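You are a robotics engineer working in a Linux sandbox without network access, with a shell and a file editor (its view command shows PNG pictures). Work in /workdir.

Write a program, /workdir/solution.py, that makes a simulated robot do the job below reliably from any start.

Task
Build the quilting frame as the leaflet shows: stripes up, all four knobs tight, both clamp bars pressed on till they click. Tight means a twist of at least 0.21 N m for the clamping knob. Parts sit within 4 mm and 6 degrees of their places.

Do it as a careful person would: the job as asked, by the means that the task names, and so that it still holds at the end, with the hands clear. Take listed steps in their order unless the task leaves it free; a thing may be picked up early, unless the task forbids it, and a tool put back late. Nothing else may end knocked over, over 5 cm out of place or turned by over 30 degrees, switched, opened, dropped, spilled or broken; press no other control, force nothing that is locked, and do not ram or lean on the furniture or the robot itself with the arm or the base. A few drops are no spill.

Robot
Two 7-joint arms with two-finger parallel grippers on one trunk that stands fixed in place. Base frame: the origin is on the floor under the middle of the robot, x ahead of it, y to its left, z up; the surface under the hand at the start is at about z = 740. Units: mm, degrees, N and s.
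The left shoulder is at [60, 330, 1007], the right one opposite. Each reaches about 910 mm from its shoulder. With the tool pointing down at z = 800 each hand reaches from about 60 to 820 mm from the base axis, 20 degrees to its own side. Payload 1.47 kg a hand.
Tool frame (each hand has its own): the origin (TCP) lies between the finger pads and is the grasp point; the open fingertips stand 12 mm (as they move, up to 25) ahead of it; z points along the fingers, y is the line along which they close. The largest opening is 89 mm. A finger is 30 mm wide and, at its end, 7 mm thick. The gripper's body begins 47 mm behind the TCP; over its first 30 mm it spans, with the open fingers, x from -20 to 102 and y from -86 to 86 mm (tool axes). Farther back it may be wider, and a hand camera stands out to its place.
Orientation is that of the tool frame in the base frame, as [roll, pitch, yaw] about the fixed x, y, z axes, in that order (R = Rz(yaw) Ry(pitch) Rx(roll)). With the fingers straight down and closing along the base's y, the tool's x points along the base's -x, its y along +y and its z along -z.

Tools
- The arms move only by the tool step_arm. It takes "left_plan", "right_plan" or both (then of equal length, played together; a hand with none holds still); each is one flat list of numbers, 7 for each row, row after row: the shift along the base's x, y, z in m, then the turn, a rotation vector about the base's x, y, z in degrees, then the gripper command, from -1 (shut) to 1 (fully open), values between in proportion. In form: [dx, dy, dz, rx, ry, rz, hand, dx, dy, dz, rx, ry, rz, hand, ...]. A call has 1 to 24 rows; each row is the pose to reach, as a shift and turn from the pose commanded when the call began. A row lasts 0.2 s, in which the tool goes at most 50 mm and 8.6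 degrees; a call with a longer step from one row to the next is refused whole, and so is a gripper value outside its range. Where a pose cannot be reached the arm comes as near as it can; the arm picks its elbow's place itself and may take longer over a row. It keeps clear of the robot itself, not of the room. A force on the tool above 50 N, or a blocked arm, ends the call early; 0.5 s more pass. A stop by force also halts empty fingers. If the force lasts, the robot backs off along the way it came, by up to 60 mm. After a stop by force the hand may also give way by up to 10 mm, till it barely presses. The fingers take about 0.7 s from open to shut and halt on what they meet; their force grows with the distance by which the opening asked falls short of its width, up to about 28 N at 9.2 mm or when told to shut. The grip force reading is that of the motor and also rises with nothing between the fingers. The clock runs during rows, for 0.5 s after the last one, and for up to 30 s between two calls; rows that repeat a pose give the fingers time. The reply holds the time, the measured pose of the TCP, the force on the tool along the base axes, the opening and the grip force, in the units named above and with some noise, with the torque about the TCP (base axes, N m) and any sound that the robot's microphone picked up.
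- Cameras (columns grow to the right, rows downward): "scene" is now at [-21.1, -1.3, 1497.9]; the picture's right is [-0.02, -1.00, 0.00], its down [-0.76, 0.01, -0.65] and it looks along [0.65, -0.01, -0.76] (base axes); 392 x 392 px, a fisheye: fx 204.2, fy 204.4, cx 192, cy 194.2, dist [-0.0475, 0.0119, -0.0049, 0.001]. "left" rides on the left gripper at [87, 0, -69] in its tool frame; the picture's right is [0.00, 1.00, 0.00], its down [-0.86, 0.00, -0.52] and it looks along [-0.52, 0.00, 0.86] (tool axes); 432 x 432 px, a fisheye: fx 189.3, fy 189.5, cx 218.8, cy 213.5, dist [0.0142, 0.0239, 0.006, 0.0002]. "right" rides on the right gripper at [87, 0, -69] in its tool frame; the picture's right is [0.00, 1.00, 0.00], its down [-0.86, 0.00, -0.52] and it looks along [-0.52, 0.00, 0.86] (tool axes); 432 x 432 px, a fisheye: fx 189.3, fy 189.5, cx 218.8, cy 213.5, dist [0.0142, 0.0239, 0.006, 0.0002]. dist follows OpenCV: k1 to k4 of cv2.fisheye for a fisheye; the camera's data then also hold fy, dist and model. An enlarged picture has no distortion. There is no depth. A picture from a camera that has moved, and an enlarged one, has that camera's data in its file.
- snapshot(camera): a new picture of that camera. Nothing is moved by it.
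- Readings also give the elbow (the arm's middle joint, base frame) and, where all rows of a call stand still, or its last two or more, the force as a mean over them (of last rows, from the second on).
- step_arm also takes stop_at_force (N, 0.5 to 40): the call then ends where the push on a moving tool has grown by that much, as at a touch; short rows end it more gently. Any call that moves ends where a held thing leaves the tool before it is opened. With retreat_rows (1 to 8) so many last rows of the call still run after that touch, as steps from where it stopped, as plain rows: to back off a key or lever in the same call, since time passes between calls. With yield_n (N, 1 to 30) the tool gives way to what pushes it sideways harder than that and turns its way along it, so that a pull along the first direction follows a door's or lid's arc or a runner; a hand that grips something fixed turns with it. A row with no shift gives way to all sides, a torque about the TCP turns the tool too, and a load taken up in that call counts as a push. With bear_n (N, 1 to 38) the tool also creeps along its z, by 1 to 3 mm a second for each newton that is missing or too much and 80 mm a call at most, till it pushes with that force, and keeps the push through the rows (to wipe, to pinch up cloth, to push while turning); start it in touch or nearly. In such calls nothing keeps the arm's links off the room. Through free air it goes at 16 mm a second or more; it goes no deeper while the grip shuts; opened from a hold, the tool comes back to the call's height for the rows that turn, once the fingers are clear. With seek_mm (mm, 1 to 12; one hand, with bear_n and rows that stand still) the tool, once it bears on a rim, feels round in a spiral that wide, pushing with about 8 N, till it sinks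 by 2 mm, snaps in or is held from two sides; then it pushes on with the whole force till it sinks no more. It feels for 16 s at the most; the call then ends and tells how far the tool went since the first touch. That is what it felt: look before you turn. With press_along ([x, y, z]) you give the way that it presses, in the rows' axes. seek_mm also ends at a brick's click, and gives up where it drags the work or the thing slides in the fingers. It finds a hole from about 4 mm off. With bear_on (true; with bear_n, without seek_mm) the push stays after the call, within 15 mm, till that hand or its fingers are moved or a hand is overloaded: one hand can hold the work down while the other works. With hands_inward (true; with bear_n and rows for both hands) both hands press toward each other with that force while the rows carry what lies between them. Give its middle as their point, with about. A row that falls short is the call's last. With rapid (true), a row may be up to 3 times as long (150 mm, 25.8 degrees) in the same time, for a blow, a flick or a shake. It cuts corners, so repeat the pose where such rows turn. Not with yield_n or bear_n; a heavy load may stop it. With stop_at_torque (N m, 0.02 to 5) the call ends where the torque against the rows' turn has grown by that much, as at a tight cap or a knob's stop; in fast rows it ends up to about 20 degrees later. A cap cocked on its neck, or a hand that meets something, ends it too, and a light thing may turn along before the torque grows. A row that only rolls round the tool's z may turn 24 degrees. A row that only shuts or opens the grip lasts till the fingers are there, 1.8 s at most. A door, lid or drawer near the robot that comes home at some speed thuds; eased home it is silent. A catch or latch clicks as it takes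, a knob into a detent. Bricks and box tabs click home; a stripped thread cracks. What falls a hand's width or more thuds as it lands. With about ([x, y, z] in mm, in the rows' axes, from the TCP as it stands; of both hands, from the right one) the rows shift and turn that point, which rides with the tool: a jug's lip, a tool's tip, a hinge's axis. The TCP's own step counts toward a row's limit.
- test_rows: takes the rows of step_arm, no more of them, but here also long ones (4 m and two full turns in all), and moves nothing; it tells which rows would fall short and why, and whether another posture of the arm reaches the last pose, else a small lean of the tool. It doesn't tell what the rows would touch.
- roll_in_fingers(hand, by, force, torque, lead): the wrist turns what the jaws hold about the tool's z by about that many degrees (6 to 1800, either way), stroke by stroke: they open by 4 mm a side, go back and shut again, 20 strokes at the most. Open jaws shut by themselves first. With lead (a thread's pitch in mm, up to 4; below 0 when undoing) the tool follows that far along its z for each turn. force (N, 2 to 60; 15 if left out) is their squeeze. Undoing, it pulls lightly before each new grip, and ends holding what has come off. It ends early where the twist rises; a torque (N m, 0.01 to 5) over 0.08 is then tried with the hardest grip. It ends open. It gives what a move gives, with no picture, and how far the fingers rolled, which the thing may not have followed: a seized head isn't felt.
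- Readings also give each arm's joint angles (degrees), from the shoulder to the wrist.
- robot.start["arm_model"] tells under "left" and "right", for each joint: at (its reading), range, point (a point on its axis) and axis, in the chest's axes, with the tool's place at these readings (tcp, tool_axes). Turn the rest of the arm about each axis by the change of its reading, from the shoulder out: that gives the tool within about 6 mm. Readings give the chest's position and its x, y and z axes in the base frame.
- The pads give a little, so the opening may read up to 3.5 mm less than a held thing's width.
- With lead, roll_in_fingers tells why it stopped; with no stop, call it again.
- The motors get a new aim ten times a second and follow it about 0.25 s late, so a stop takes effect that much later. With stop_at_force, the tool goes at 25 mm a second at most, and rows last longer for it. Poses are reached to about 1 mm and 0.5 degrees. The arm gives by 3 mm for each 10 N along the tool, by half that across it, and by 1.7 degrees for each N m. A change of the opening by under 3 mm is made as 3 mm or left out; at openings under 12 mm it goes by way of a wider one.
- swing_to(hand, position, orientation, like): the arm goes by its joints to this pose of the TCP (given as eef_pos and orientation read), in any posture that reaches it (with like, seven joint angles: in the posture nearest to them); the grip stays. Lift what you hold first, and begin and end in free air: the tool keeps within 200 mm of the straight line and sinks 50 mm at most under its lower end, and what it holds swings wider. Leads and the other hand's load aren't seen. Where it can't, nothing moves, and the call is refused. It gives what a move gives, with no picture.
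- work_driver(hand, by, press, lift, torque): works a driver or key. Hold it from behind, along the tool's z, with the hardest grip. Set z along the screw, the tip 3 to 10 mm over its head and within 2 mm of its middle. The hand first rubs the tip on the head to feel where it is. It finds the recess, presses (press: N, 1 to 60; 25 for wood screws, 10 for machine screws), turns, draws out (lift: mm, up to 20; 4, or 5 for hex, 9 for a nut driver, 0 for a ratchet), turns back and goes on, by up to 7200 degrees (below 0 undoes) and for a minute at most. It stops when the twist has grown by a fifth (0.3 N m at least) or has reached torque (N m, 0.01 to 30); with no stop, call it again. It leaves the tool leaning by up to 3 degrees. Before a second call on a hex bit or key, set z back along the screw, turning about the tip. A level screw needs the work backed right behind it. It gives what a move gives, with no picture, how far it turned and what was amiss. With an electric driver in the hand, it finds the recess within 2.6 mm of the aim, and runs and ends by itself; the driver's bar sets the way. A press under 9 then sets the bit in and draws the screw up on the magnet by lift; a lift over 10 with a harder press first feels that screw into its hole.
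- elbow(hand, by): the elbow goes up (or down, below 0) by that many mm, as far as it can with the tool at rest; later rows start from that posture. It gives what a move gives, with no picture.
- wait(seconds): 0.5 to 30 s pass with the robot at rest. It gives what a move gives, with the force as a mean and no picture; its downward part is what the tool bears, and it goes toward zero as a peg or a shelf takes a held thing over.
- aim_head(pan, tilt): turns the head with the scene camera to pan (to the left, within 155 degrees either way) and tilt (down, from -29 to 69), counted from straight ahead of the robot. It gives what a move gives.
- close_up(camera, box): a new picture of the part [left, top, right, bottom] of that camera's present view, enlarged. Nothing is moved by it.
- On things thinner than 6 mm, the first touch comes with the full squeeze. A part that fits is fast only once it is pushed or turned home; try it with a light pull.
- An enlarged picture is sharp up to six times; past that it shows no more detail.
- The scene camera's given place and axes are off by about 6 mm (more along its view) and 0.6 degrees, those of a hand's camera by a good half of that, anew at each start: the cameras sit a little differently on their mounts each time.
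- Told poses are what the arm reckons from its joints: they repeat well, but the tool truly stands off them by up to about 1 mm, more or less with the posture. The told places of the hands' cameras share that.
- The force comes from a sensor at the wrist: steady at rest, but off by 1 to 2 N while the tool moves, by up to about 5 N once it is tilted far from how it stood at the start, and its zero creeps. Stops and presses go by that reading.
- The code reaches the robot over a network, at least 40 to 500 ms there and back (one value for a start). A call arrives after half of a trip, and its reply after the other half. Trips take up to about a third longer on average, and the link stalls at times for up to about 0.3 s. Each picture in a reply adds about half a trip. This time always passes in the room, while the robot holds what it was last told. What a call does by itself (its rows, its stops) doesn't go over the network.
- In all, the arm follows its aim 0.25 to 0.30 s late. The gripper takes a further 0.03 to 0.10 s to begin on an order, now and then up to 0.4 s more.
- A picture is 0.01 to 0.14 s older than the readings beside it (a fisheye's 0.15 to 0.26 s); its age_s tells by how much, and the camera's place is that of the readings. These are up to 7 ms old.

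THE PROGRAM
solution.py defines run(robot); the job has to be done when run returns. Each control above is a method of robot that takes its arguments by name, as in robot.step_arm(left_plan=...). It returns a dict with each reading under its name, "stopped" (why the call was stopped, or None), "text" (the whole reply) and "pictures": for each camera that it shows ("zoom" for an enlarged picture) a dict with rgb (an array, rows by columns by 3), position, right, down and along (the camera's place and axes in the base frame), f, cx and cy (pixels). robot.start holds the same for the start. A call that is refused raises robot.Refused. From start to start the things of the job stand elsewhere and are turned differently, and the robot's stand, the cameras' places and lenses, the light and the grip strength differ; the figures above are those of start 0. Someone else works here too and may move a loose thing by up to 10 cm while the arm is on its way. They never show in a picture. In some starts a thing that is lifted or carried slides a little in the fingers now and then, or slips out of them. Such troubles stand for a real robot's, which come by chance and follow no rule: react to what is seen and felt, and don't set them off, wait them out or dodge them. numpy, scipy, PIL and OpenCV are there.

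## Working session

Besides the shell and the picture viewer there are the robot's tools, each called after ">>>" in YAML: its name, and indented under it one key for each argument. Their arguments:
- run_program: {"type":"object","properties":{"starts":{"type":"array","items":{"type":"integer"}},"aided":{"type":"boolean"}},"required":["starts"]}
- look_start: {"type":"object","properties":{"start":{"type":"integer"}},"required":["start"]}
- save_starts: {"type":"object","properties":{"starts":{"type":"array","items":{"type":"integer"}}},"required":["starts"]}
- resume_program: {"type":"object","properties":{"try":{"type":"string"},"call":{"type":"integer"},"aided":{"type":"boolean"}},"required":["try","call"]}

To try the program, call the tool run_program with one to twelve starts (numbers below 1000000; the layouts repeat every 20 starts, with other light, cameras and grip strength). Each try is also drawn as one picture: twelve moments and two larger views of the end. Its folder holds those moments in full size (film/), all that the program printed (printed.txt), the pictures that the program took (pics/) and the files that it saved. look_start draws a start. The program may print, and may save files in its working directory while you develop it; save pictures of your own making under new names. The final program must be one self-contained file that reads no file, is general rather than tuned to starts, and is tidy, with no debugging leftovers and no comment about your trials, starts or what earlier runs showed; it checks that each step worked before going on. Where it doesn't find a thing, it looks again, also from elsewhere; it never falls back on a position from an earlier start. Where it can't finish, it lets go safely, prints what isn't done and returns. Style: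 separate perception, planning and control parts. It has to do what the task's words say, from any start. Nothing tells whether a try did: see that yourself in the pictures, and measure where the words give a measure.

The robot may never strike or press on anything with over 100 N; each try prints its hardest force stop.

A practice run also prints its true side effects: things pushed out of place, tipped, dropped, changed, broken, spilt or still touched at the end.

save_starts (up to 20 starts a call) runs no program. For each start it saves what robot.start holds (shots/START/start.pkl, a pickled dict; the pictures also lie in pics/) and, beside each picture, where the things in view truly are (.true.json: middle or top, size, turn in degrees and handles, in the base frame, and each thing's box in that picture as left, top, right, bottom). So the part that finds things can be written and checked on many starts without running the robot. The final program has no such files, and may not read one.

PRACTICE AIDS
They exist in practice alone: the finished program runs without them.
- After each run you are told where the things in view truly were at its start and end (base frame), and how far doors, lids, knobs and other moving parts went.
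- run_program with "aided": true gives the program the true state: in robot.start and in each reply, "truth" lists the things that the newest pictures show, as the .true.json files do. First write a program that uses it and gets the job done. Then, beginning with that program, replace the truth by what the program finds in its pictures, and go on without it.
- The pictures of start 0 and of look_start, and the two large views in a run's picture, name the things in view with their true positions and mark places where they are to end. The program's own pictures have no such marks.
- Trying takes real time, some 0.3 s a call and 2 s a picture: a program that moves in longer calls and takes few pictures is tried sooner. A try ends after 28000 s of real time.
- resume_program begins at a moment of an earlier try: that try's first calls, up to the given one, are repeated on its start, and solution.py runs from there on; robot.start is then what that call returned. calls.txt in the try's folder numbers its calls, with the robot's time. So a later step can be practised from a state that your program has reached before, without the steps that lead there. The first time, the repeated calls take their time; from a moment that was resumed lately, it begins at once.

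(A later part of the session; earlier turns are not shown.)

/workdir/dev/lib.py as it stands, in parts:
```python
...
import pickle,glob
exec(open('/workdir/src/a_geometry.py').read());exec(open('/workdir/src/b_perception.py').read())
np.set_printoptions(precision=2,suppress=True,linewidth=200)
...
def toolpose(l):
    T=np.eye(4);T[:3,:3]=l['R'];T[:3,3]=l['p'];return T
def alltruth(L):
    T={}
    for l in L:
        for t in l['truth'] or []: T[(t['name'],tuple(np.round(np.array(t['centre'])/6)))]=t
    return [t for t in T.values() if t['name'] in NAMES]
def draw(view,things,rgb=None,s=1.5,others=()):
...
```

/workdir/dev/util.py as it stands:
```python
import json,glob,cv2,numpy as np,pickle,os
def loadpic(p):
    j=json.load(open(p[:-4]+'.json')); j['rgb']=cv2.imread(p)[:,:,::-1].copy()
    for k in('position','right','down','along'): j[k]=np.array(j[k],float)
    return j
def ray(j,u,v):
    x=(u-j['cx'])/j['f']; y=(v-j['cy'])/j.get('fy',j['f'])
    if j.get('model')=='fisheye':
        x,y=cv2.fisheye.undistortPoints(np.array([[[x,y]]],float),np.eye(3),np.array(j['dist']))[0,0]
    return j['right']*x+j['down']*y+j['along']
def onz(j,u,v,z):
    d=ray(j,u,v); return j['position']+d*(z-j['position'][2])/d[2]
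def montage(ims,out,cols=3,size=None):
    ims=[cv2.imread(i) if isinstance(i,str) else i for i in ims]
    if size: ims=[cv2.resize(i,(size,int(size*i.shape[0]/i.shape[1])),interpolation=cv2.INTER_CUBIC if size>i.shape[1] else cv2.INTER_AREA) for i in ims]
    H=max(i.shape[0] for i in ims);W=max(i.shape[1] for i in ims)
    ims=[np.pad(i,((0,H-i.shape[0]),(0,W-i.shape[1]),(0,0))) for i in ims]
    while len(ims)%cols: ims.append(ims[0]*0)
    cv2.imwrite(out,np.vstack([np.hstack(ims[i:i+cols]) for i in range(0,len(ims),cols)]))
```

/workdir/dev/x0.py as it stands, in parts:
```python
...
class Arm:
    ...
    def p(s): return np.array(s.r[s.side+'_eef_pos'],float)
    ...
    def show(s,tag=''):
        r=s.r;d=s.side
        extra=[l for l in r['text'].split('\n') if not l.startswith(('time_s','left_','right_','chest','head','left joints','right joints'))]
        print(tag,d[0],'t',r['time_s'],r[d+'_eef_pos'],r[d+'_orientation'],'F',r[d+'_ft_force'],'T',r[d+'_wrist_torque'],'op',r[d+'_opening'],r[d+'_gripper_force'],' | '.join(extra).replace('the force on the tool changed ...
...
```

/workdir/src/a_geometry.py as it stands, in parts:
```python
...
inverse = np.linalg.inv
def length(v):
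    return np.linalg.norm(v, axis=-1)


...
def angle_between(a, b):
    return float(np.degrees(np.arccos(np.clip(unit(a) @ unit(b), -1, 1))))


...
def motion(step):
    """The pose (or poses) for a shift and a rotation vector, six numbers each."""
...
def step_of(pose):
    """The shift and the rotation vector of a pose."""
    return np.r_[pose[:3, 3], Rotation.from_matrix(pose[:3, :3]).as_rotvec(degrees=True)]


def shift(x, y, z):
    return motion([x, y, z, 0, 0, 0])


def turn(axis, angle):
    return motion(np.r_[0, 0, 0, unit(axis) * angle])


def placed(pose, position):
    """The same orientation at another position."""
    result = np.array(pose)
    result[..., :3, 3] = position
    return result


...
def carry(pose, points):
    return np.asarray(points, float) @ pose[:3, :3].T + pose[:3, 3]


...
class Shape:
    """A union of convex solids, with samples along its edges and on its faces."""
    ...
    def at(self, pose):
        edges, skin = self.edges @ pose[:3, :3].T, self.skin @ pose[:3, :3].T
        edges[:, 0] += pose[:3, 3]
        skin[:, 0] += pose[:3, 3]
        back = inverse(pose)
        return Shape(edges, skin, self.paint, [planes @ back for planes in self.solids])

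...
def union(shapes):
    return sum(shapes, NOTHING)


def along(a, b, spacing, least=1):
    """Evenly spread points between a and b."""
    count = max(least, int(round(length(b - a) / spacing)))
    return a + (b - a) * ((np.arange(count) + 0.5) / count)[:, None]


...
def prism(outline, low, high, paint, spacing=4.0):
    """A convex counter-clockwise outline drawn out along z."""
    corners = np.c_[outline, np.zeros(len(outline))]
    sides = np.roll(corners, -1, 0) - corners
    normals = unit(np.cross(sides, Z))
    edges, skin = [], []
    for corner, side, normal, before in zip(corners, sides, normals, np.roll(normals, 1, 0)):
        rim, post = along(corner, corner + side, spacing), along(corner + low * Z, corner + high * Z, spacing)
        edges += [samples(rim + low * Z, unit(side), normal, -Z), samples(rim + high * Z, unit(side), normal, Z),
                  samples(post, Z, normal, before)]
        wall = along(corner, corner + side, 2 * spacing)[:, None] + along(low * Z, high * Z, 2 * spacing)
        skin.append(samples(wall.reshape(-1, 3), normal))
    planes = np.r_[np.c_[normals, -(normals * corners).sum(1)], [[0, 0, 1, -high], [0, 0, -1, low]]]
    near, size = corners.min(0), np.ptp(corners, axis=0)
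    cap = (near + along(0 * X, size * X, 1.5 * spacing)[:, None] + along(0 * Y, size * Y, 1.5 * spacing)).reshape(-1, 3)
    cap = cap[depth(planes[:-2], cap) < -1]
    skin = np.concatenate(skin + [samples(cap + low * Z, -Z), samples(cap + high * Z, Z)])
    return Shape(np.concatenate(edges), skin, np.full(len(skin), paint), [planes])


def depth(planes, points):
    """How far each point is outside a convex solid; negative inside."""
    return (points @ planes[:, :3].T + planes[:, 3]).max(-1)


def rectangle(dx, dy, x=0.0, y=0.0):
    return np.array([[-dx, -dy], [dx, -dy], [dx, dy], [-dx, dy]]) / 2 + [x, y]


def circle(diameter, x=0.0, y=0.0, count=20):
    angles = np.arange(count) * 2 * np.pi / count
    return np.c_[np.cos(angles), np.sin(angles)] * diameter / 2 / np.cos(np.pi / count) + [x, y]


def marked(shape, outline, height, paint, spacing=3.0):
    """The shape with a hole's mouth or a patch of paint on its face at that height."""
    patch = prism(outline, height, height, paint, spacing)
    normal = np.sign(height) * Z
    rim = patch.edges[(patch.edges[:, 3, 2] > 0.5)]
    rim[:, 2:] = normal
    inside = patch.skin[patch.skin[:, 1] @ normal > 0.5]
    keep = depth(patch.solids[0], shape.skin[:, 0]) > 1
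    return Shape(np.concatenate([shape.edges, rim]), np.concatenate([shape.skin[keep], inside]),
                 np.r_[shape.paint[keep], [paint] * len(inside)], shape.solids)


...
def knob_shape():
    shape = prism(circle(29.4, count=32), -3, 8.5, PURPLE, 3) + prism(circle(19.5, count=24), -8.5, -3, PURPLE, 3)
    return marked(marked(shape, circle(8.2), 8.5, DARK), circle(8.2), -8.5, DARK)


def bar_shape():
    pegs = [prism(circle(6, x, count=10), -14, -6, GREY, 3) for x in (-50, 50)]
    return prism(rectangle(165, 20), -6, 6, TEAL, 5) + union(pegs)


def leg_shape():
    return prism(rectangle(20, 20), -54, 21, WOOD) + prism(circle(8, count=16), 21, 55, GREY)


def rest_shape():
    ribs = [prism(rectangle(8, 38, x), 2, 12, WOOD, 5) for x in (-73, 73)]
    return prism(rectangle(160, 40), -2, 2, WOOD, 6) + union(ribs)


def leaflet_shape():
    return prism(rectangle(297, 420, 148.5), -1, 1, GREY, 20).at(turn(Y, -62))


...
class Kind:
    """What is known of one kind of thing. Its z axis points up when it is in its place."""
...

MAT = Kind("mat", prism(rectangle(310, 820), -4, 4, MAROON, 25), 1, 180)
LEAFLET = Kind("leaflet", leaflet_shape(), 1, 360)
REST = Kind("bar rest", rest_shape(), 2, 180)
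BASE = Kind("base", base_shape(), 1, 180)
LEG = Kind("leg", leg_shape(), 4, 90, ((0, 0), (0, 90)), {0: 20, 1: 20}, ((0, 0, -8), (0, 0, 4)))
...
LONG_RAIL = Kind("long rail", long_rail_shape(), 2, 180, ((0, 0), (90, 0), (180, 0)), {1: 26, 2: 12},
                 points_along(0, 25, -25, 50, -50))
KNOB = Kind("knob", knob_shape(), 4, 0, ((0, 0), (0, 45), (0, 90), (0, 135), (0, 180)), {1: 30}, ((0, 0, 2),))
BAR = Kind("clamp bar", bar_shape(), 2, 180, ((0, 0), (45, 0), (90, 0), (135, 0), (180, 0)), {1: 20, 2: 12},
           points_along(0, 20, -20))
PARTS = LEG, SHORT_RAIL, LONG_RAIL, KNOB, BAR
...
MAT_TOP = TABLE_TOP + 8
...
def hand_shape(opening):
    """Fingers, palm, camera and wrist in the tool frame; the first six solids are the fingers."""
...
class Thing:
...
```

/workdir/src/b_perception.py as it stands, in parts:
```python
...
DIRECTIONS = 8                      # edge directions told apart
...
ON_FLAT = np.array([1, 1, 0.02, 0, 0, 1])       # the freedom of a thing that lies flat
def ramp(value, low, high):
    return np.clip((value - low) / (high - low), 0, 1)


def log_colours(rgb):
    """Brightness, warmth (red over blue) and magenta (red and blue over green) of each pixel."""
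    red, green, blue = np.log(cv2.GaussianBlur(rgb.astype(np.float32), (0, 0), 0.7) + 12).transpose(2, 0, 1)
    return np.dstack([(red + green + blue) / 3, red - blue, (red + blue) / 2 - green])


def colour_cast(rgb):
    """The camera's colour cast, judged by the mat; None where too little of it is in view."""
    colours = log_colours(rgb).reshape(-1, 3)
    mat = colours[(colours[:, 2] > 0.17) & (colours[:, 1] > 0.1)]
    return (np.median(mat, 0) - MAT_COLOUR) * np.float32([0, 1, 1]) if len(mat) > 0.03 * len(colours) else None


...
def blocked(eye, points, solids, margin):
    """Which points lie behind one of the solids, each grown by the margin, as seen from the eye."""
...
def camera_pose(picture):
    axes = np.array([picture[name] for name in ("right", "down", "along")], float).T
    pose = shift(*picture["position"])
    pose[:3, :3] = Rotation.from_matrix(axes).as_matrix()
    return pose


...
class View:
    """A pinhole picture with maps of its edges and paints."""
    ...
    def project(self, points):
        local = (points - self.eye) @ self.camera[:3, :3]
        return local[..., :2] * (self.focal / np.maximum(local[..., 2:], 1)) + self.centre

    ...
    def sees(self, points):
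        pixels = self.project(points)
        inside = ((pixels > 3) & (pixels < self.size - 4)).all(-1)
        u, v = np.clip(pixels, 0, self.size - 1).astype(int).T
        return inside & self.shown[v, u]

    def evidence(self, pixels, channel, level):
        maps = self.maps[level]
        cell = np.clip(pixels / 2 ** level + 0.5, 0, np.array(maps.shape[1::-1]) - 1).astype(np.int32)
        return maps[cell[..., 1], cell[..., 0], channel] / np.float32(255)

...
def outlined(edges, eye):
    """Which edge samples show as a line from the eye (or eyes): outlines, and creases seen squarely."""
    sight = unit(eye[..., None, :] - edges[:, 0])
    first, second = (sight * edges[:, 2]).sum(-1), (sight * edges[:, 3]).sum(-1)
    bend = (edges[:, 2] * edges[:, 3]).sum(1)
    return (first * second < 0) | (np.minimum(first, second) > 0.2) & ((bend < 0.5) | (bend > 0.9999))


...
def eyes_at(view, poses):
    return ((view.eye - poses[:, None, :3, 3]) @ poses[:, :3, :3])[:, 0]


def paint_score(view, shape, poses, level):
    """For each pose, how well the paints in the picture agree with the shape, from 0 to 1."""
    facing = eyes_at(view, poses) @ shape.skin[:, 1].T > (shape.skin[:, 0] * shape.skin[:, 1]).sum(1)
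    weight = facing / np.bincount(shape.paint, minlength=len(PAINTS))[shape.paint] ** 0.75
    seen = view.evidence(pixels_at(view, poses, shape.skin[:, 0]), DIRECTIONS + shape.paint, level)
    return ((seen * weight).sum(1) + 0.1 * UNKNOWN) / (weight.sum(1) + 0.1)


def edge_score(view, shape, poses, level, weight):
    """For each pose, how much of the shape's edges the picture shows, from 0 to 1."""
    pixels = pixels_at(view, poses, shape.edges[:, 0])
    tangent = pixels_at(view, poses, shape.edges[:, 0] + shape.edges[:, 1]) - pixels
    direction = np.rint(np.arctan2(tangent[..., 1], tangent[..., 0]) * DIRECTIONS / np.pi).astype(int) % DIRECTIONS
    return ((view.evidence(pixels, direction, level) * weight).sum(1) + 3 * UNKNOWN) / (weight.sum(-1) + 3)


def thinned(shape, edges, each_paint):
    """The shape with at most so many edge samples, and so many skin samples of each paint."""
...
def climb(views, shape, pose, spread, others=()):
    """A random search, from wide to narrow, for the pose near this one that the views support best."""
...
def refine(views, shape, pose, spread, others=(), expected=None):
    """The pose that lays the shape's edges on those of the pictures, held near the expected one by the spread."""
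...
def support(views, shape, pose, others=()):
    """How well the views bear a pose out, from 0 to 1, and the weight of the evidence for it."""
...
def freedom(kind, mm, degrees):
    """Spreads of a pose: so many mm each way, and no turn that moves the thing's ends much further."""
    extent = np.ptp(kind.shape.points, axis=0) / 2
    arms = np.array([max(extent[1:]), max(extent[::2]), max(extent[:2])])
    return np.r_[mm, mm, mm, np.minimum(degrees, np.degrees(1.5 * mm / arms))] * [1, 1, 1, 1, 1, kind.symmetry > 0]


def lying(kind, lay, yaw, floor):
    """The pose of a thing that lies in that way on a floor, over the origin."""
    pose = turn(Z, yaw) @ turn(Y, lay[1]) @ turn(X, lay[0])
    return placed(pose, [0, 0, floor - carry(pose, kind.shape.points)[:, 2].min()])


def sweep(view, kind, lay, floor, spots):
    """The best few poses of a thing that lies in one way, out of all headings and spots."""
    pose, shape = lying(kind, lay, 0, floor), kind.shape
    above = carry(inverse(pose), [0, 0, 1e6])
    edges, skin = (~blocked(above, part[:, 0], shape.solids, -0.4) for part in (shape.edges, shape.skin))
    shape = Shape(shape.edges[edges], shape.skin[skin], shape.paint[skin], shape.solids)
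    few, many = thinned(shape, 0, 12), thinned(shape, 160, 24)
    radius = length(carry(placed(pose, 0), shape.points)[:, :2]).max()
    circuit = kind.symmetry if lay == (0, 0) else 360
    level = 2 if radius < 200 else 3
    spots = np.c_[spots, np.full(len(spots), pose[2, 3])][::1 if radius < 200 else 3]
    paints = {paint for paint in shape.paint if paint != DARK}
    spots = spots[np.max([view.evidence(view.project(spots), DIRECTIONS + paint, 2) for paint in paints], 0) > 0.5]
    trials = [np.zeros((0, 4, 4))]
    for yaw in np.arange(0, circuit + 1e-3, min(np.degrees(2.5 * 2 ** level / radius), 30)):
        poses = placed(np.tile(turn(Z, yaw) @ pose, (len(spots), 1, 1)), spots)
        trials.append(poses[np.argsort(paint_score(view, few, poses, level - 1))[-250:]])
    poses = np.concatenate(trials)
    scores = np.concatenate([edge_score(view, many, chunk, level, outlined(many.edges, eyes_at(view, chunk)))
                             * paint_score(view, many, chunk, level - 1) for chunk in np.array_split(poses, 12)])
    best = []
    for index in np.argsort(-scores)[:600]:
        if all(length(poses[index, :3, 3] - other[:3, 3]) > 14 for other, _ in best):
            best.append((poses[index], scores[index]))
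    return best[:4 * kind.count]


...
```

View /workdir/m0.png

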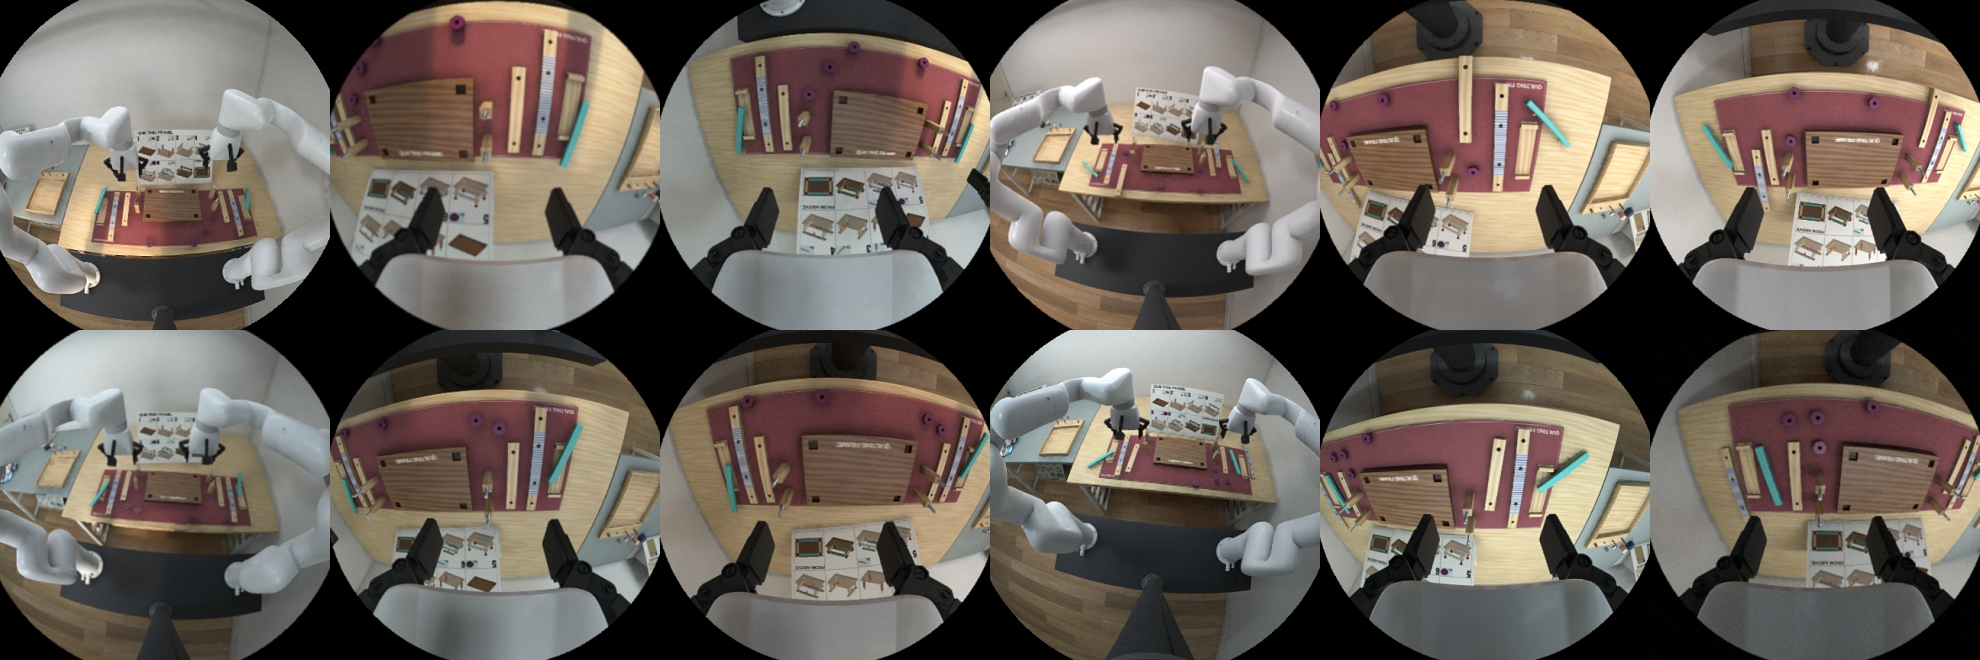

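```bash
cd /workdir/dev && python3 - <<'E'
from lib import *
for r in sorted(glob.glob('/workdir/runs/01[01]_start*')):
    L=pickle.load(open(r+'/log.pkl','rb'));TR=alltruth(L)
    b=np.array([t for t in TR if t['name']=='frame base'][0]['centre'])
    print(r[-7:],[((np.array(t['centre'])-[b[0],b[1],0]).astype(int).tolist(),t['size'],t['yaw'],t['tilt'],t['foot_top_z']) for t in TR if t['name'] in('quilting frame leaflet',)])
print({t['name'] for l in L for t in l['truth']})
# rest close-up
ims=[]
for r,k in (('011_start29',0),('011_start29',1),('010_start8',2),('011_start27',3)):
    l=[l for l in pickle.load(open(f'/workdir/runs/{r}/log.pkl','rb')) if l['tag']=='bar'][k];pic=l['pic']
    t=min([t for t in l['truth'] if t['name']=='bar rest'],key=lambda t:length(np.array(t['centre'])-l['p']))
    v=View(log_colours(pic['rgb']),camera_pose(pic),pic['f'],(pic['cx'],pic['cy']),200)
    ims.append(draw(v,[Thing(REST,shift(*t['centre'][:2],750)@turn(Z,t['yaw']+90),1)],pic['rgb']))
montage(ims,'/workdir/m0.png',2)
E
```

```text
_start3 []
_start8 []
start20 [([245, -34, 873], [420.0, 193.0, 265.0], -91.0, 0, [740.0, 1005.0])]
start25 []
start26 []
start27 []
start29 []
start33 []
start34 []
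start35 []
start36 []
start37 []
start38 [([250, -128, 873], [420.0, 193.0, 265.0], -92.0, 0, [740.0, 1005.0])]
start39 []
{'frame leg', 'striped long rail', 'clamp bar', 'bar rest', 'clamping knob', 'frame base', 'short rail', 'red project board'}
```

View /workdir/m0.png

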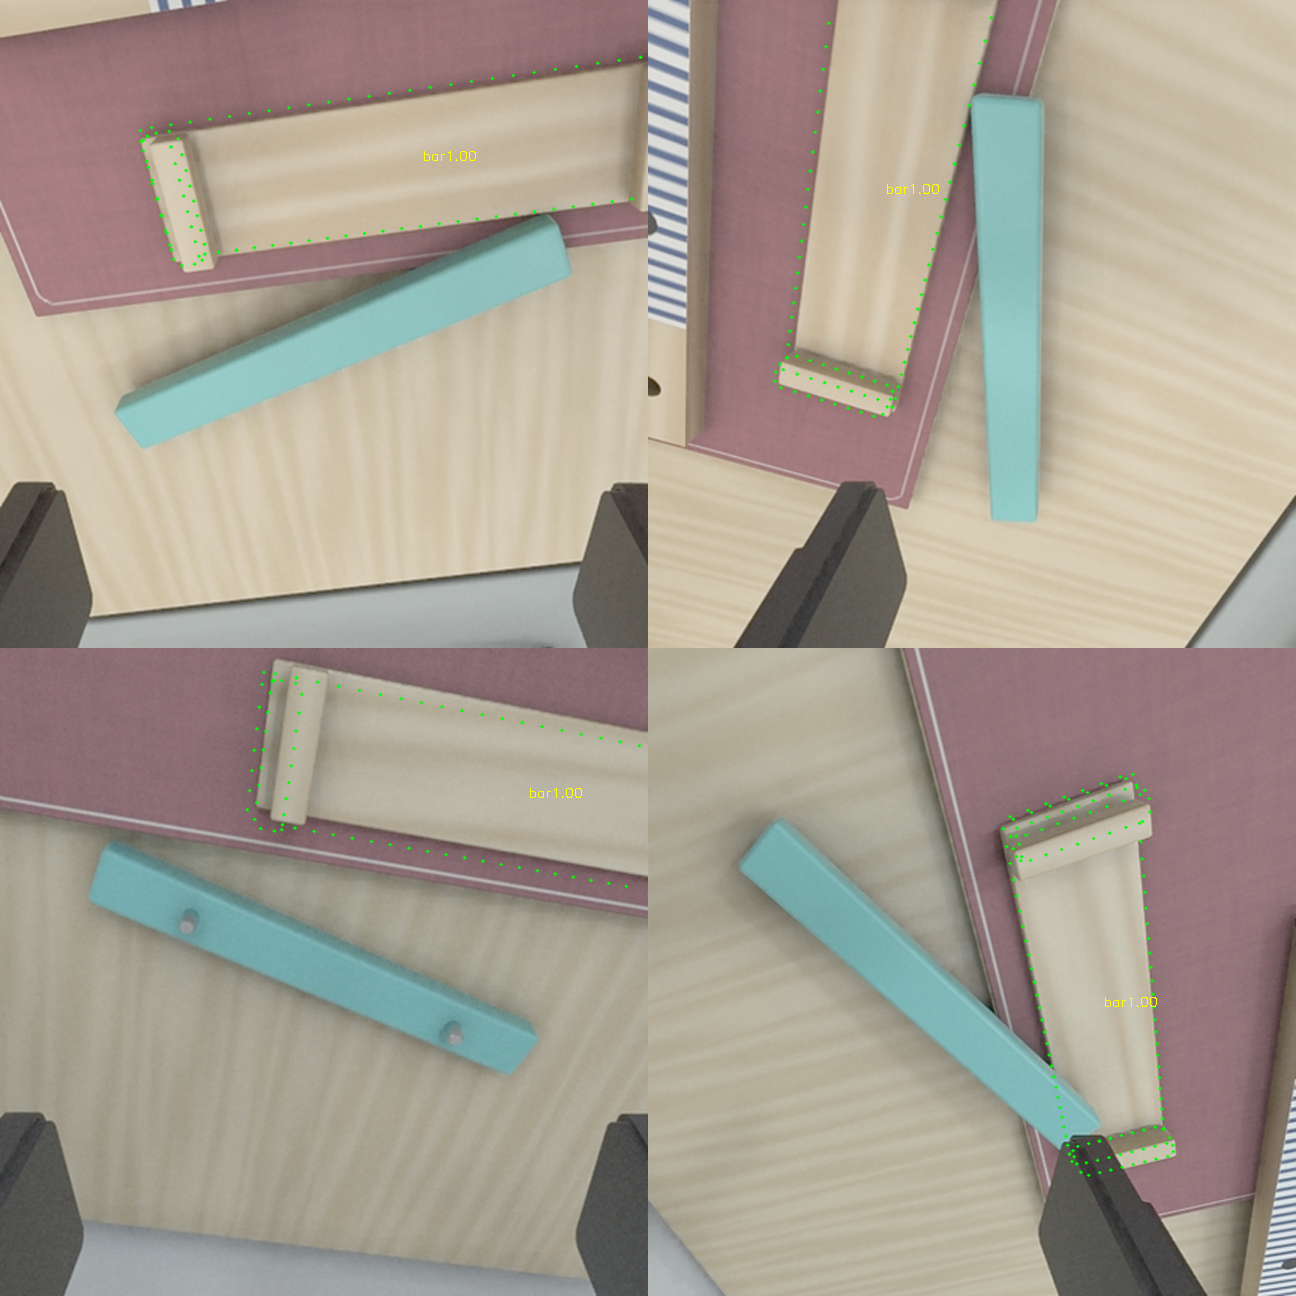

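```bash
cd /workdir/src && python3 - <<'E'
s=open('a_geometry.py').read()
s=s.replace('''def along(a, b, spacing, least=1):
    """Evenly spread points between a and b."""
    count = max(least, int(round(length(b - a) / spacing)))
    return''','''def along(a, b, spacing):
    """Evenly spread points between a and b."""
    count = max(1, int(round(length(b - a) / spacing)))
    return''')
s=s.replace('''        rim, post = along(corner, corner + side, spacing), along(corner + low * Z, corner + high * Z, spacing)
''','''        rim = along(corner, corner + side, np.sqrt(spacing * length(side)) / 2)
        post = along(corner + low * Z, corner + high * Z, np.sqrt(spacing * (high - low + 1)) / 2)
''')
s=s.replace('''    """A convex counter-clockwise outline drawn out along z."""''','''    """A convex counter-clockwise outline drawn out along z; its short edges are sampled more densely."""''')
s=s.replace("def circle(diameter, x=0.0, y=0.0, count=20)","def circle(diameter, x=0.0, y=0.0, count=16)")
s=s.replace("def marked(shape, outline, height, paint, spacing=3.0)","def marked(shape, outline, height, paint, spacing=3.5)")
s=s.replace('''prism(circle(29.4, count=32), -3, 8.5, PURPLE, 3) + prism(circle(19.5, count=24), -8.5, -3, PURPLE, 3)''','''prism(circle(29.4, count=28), -3, 8.5, PURPLE, 3) + prism(circle(19.5, count=24), -8.5, -3, PURPLE, 4)''')
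s=s.replace("prism(circle(8, count=16), 21, 55, GREY)","prism(circle(8), 21, 55, GREY)")
s=s.replace("return prism(rectangle(165, 20), -6, 6, TEAL, 5)","return prism(rectangle(165, 20), -6, 6, TEAL, 3.5)")
s=s.replace('''    ribs = [prism(rectangle(8, 38, x), 2, 12, WOOD, 5) for x in (-73, 73)]
    return prism(rectangle(160, 40), -2, 2, WOOD, 6) + union(ribs)''','''    ribs = [prism(rectangle(10, 40, x), 3, 14, WOOD, 5) for x in (-72, 72)]
    return prism(rectangle(160, 40), 0, 3, WOOD, 5) + union(ribs)''')
s=s.replace("-1, 1, GREY, 20).at(turn(Y, -62))","-1, 1, GREY, 12).at(turn(Y, -63))")
s=s.replace('MAT = Kind("mat", prism(rectangle(310, 820), -4, 4, MAROON, 25), 1, 180)\n','MAT = Kind("mat", prism(rectangle(310, 820), -8, 0, MAROON, 25), 1, 180)\n')
open('a_geometry.py','w').write(s)

s=open('b_perception.py').read()
i=s.index('def sweep(')
s=s[:i]+'''def sweep(view, kind, lay, floor, spots, others):
    """The best few poses of a thing that lies in one way, out of all headings and spots."""
    pose, shape = lying(kind, lay, 0, floor), kind.shape
    above = carry(inverse(pose), [0, 0, 1e6])
    edges, skin = (~blocked(above, part[:, 0], shape.solids, -0.4) for part in (shape.edges, shape.skin))
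    shape = Shape(shape.edges[edges], shape.skin[skin], shape.paint[skin], shape.solids)
    few, many = thinned(shape, 0, 12), thinned(shape, 160, 24)
    radius = length(carry(placed(pose, 0), shape.points)[:, :2]).max()
    level = 2 if radius < 200 else 3
    spots = np.c_[spots, np.full(len(spots), pose[2, 3])]
    spots = spots[view.sees(spots)]
    paints = set(shape.paint) - {DARK}
    spots = spots[np.max([view.evidence(view.project(spots), DIRECTIONS + paint, 2) for paint in paints], 0) > 0.5]
    spots = spots[~blocked(view.eye, spots + 8 * Z, others, -3)]
    trials = []
    for yaw in np.arange(0, (360 if any(lay) else kind.symmetry) + 1e-3, min(np.degrees(2.5 * 2 ** level / radius), 30)):
        poses = placed(np.tile(turn(Z, yaw) @ pose, (len(spots), 1, 1)), spots)
        trials.append(poses[np.argsort(paint_score(view, few, poses, level - 1))[-200:]])
    poses = np.concatenate(trials)
    scores = np.concatenate([edge_score(view, many, chunk, level, outlined(many.edges, eyes_at(view, chunk)))
                             * paint_score(view, many, chunk, level - 1) for chunk in np.array_split(poses, 12)])
    best = []
    for index in np.argsort(-scores)[:600]:
        if all(length(poses[index, :3, 3] - other[:3, 3]) > 14 for other, _ in best):
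            best.append((poses[index], scores[index]))
    return best


def search(views, kind, spots, floors, lays, known):
    """Things of one kind that wide views show at these spots, apart from known things; the likeliest first."""
    others, found = solids_of(known), []
    spread = freedom(kind, 5, 12) * ([1, 1, 0.5, 0.5, 0.5, 1] if kind in PARTS else ON_FLAT)
    for view in views:
        starts = [start for lay in lays for floor in floors for start in sweep(view, kind, lay, floor, spots, others)]
        for pose, _ in sorted(starts, key=lambda start: -start[1])[:2 * kind.count + 2 * len(lays)]:
            pose = refine([view], kind.shape, climb([view], kind.shape, pose, spread, others), spread / 2, others)
            whole = outlined(kind.shape.edges, carry(inverse(pose), view.eye))
            points = carry(pose, kind.shape.edges[whole, 0])
            shown = np.mean(view.sees(points) & ~blocked(view.eye, points, others, -1))
            steep = ramp(angle_between(view.eye - pose[:3, 3], Z), 100, 35)
            trust = ramp(shown, 0.1, 0.5 if kind is LEAFLET else 0.9) * steep
            found.append(Thing(kind, pose, support([view], kind.shape, pose, others)[0] * trust))
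    distinct = []
    for thing in sorted(found, key=lambda thing: -thing.score):
        if not any(overlap(thing, other) for other in distinct + list(known)):
            distinct.append(thing)
    return distinct


def solids_of(things):
    return [planes for thing in things for planes in thing.shape.solids]


def overlap(first, second):
    """Whether two things would take up much the same room."""
    points = first.shape.points
    inside = np.min([depth(planes, points) for planes in second.shape.solids], 0)
    return np.mean(inside < 5) > 0.3 if first.kind is second.kind else np.mean(inside < -3) > 0.08


def find_mat(views):
    """The mat, from the rectangle around the maroon that overhead views show."""
    points = []
    for view in views:
        maroon = cv2.erode(view.maps[0][..., DIRECTIONS + MAROON], np.ones((7, 7))) > 200
        rays = view.rays(np.argwhere(maroon)[::5, ::-1])
        steep = rays[:, 2] < -0.55
        points.append((view.eye + rays[steep] * ((MAT_TOP - view.eye[2]) / rays[steep, 2:]))[:, :2])
    points = np.concatenate(points).astype(np.float32)
    if len(points) < 1000:
        return None
    middle, size, angle = cv2.minAreaRect(points)
    return Thing(MAT, shift(*middle, MAT_TOP) @ turn(Z, angle + 90 * (size[0] > size[1])), 1.0)


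def attitudes(kind):
    """Turns of a part after which it may look much the same from afar."""
    if kind is KNOB:
        return [turn(Z, yaw) @ turn(X, roll) for roll, count in ((0, 1), (55, 5), (110, 6), (180, 1))
                for yaw in np.arange(count) * 360 / count]
    if kind is LEG:
        return [turn(Z, yaw) for yaw in (0, 30, 60)]
    return [turn(X, roll) for roll in {BAR: range(0, 360, 45), LONG_RAIL: (0, 180)}.get(kind, (0,))]


def pin_down(views, thing, mm, others=()):
    """The thing's pose from close views, when it is known to within about so many mm."""
    kind, fits = thing.kind, []
    for attitude in attitudes(kind):
        pose = climb(views, kind.shape, thing.pose @ attitude, freedom(kind, mm, 15), others)
        pose = refine(views, kind.shape, pose, freedom(kind, 3, 10), others)
        fits.append((pose, *support(views, kind.shape, pose, others)))
    pose, score, _ = max(fits, key=lambda fit: fit[2])
    return Thing(kind, pose, score)


def calibrate(views, base):
    """The correction to a hand camera's told pose that makes its views of the base agree, and the base."""
    corners = np.array([[x, y, 11] for x in (-72, 72) for y in (-115, 115)], float)
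    seen = []
    for view in views:
        pose = climb([view], BASE.shape, base.pose, np.array([5, 5, 2, 0, 0, 1]))
        pose = refine([view], BASE.shape, pose, np.array([3, 3, 3, 0.6, 0.6, 1]))
        if support([view], BASE.shape, pose)[0] > 0.5:
            seen.append((view.camera, carry(inverse(view.camera) @ pose, corners)))

    def base_pose(values):
        return base.pose @ motion([values[6], values[7], 0, 0, 0, values[8]])

    def misses(values):
        wanted = carry(base_pose(values), corners)
        errors = [carry(camera @ motion(values[:6]), points) - wanted for camera, points in seen]
        return np.r_[np.ravel(errors) / 0.5, values[:6] / [3, 3, 3, 0.4, 0.4, 0.4]]

    if len(seen) < 3:
        return None
    fit = least_squares(misses, np.zeros(9), loss="soft_l1")
    return (motion(fit.x[:6]), base_pose(fit.x)) if abs(fit.fun).mean() < 1.5 else None

'''
open('b_perception.py','w').write(s)
E
cd /workdir/dev && cat >> lib.py <<'E'
def closeview(l,corr=np.eye(4),cast=0,dist=200):
    pic=l['pic'];return View(log_colours(pic['rgb'])-cast,camera_pose(pic)@corr,pic['f'],(pic['cx'],pic['cy']),dist,hand_shape(round(l['opening'])).at(toolpose(l)).solids[:8])
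def load(r):
    d=glob.glob(f'/workdir/runs/01[01]_start{r}')[-1];L=pickle.load(open(d+'/log.pkl','rb'));return d,L,alltruth(L)
RUNS=[3,8,20,25,26,27,29,33,34,35,36,37,38,39]
E
cat > t_cal.py <<'E'
from lib import *
C={}
for r in RUNS:
    d,L,TR=load(r);b=[t for t in TR if t['name']=='frame base'][0]
    base=Thing(BASE,shift(*b['centre'])@turn(Z,b['yaw']+90)@motion([3,-3,0,0,0,.5]))
    for side in('left','right'):
        cast=colour_cast([l for l in L if l['side']==side][0]['pic']['rgb'])
        V=[closeview(l,cast=cast,dist=300) for l in L if l['tag']=='cal' and l['side']==side]
        res=calibrate(V,base)
        if res is None: print(r,side,'FAIL');C[r,side]=(np.eye(4),cast);continue
        C[r,side]=(res[0],cast)
        V=[closeview(l,res[0],cast,300) for l in L if l['tag']=='cal' and l['side']==side]
        P=[refine([v],BASE.shape,res[1],ON_FLAT*2) for v in V]
        print(r,side[0],step_of(res[0]),res[1][:2,3]-b['centre'][:2],'rms',np.std([p[:2,3] for p in P],0),np.array([support([v],BASE.shape,p)[0] for v,p in zip(V,P)]))
pickle.dump(C,open('cal.pkl','wb'))
E
time python3 t_cal.py
```

```text
3 l [-0.75  3.53  0.21 -0.06  0.03 -0.17] [-1.06  0.66] rms [0.06 0.21] [0.98 0.96 0.9  1.  ]
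3 r [ 3.53 -2.25  1.67  0.15 -0.04 -0.34] [-0.72 -0.51] rms [0.21 0.22] [0.91 0.95 0.84 0.95]
8 l [ 2.35  4.19  5.47  0.02 -0.05  0.19] [0.63 0.76] rms [0.07 0.14] [0.99 0.97 0.89 1.  ]
8 r [-1.36  4.09  0.43 -0.1   0.17 -0.3 ] [1.06 0.33] rms [0.18 0.25] [0.99 0.98 0.9  1.  ]
20 l [ 0.45  2.77  2.08 -0.07 -0.11  0.11] [-0.16 -0.25] rms [0.44 0.09] [0.99 0.96 0.91 1.  ]
20 r [ 1.56 -2.15 -8.99 -0.13  0.24  0.41] [-0.8   0.14] rms [0.22 0.18] [0.98 0.98 0.88 1.  ]
25 l [-3.22  0.29 -4.88 -0.09 -0.07  0.06] [-0.17  0.72] rms [0.18 0.15] [0.94 0.94 0.89 0.99]
25 r [ 2.96 -2.1  -1.96  0.01  0.39 -0.87] [-1.85 -0.92] rms [0.11 0.21] [0.95 0.96 0.88 0.99]
26 l [ 3.04  0.92  3.05 -0.31  0.07  0.34] [-0.68 -0.1 ] rms [0.26 0.74] [0.98 0.91 0.83 0.93]
26 r [ 0.29  1.65 -1.35 -0.24  0.49 -0.29] [-1.81  0.04] rms [0.07 0.21] [0.96 0.95 0.89 0.99]
27 l [ 2.12 -0.56  2.83  0.22 -0.4   0.13] [0.04 0.13] rms [0.13 0.09] [0.99 0.97 0.87 1.  ]
27 r [ 2.64 -2.13  0.19 -0.01 -0.27  0.33] [0.18 1.13] rms [0.1  0.29] [0.99 0.97 0.93 1.  ]
29 l [-0.26  0.25 -2.64  0.06 -0.02  0.15] [0.43 0.29] rms [0.05 0.09] [0.99 0.96 0.92 1.  ]
29 r [ 0.14  3.18 -4.41 -0.22  0.1  -0.49] [-1.03  1.79] rms [0.05 0.21] [0.9  0.97 0.83 0.97]
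33 l [-0.79  0.04 -8.82  0.12  0.   -0.12] [-0.61  0.9 ] rms [0.14 0.23] [0.99 0.97 0.87 1.  ]
33 r [0.55 0.88 8.43 0.02 0.11 0.08] [-1.81 -0.91] rms [0.33 0.24] [0.99 0.97 0.91 1.  ]
34 l [ 2.99  2.34 -2.17 -0.31 -0.24  0.38] [-0.92 -1.24] rms [0.05 0.18] [0.96 0.97 0.9  0.99]
34 r [-2.4   2.46 -1.36 -0.16  0.24 -0.46] [0.39 0.45] rms [0.11 0.24] [0.82 0.94 0.76 0.94]
35 l [-2.37  0.86 -0.63  0.27 -0.15  0.23] [-0.54  0.67] rms [0.06 0.12] [0.99 0.95 0.89 1.  ]
35 r [ 0.57  0.11 -3.58 -0.11  0.35 -0.28] [-1.59  0.29] rms [0.32 0.25] [0.92 0.93 0.82 0.97]
36 l [ 5.53  0.39  1.44  0.21 -0.22  0.48] [ 0.11 -0.34] rms [0.07 0.11] [0.98 0.97 0.86 1.  ]
36 r [-0.12  4.16 -0.83 -0.01 -0.15 -0.04] [ 1.27 -0.81] rms [0.1  0.23] [0.99 0.97 0.88 0.99]
37 l [1.43 1.67 3.16 0.12 0.1  0.41] [-0.01  0.41] rms [0.21 0.12] [1.   0.96 0.91 1.  ]
37 r [-3.25  3.07  0.44 -0.02 -0.17 -0.25] [-0.68 -0.65] rms [0.09 0.3 ] [0.97 0.95 0.87 0.99]
38 l [ 0.91  1.73  2.46 -0.22 -0.03  0.24] [0.46 0.43] rms [0.36 0.15] [0.98 0.98 0.89 0.88]
38 r [-6.09 -0.95  2.96 -0.08  0.13 -0.51] [-0.36  2.63] rms [0.13 0.08] [0.88 0.94 0.8  0.96]
39 l [-1.53  3.61  0.22  0.07 -0.27  0.21] [-0.37  0.59] rms [0.63 0.31] [0.99 0.97 0.88 1.  ]
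39 right FAIL
real	0m10.331s
user	0m10.529s
sys	0m0.354s
```

```bash
cd /workdir/dev && cat > t1.py <<'E'
from lib import *
d,L,TR=load(39);b=[t for t in TR if t['name']=='frame base'][0]
base=Thing(BASE,shift(*b['centre'])@turn(Z,b['yaw']+90)@motion([3,-3,0,0,0,.5]));side='right'
cast=colour_cast([l for l in L if l['side']==side][0]['pic']['rgb']);ims=[]
for l in [l for l in L if l['tag']=='cal' and l['side']==side]:
    view=closeview(l,cast=cast,dist=300)
    for k in range(3):
        pose = climb([view], BASE.shape, base.pose, np.array([5, 5, 2, 0, 0, 1]))
        pose = refine([view], BASE.shape, pose, np.array([3, 3, 3, 0.6, 0.6, 1]));s=support([view], BASE.shape, pose)[0];print(step_of(pose),s)
    ims.append(draw(view,[Thing(BASE,pose,s)],s=1))
montage(ims,'/workdir/m0.png',4)
E
python3 t1.py
```

```text
[ 474.68 -123.85  751.14    0.41   -0.07    0.27] 0.9685340526667178
[ 474.57 -123.92  751.37    0.35   -0.05    0.26] 0.9673158016412707
[ 474.69 -123.84  751.12    0.42   -0.08    0.27] 0.9687741754735989
[ 472.83 -123.22  757.39    0.28   -0.09    0.27] 0.6420681289619916
[ 475.9  -126.2   750.03    0.06   -0.3     0.28] 0.9718406061754863
[ 475.9  -126.16  749.93    0.05   -0.3     0.28] 0.9698175524039582
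[ 476.26 -121.17  751.28    0.35   -0.24    0.08] 0.8629518781131159
[ 476.4  -121.63  751.82    0.32   -0.19    0.01] 0.8642195037047229
[ 476.29 -121.29  751.44    0.33   -0.23    0.07] 0.8744956186617363
[ 467.97 -131.78  751.76   -0.11   -0.2     0.36] 0.6857279511760526
[ 469.66 -133.8   755.48   -0.07   -0.03    0.32] 0.6457340878481619
[ 469.59 -133.8   755.43   -0.09   -0.02    0.33] 0.6297898935468708
```

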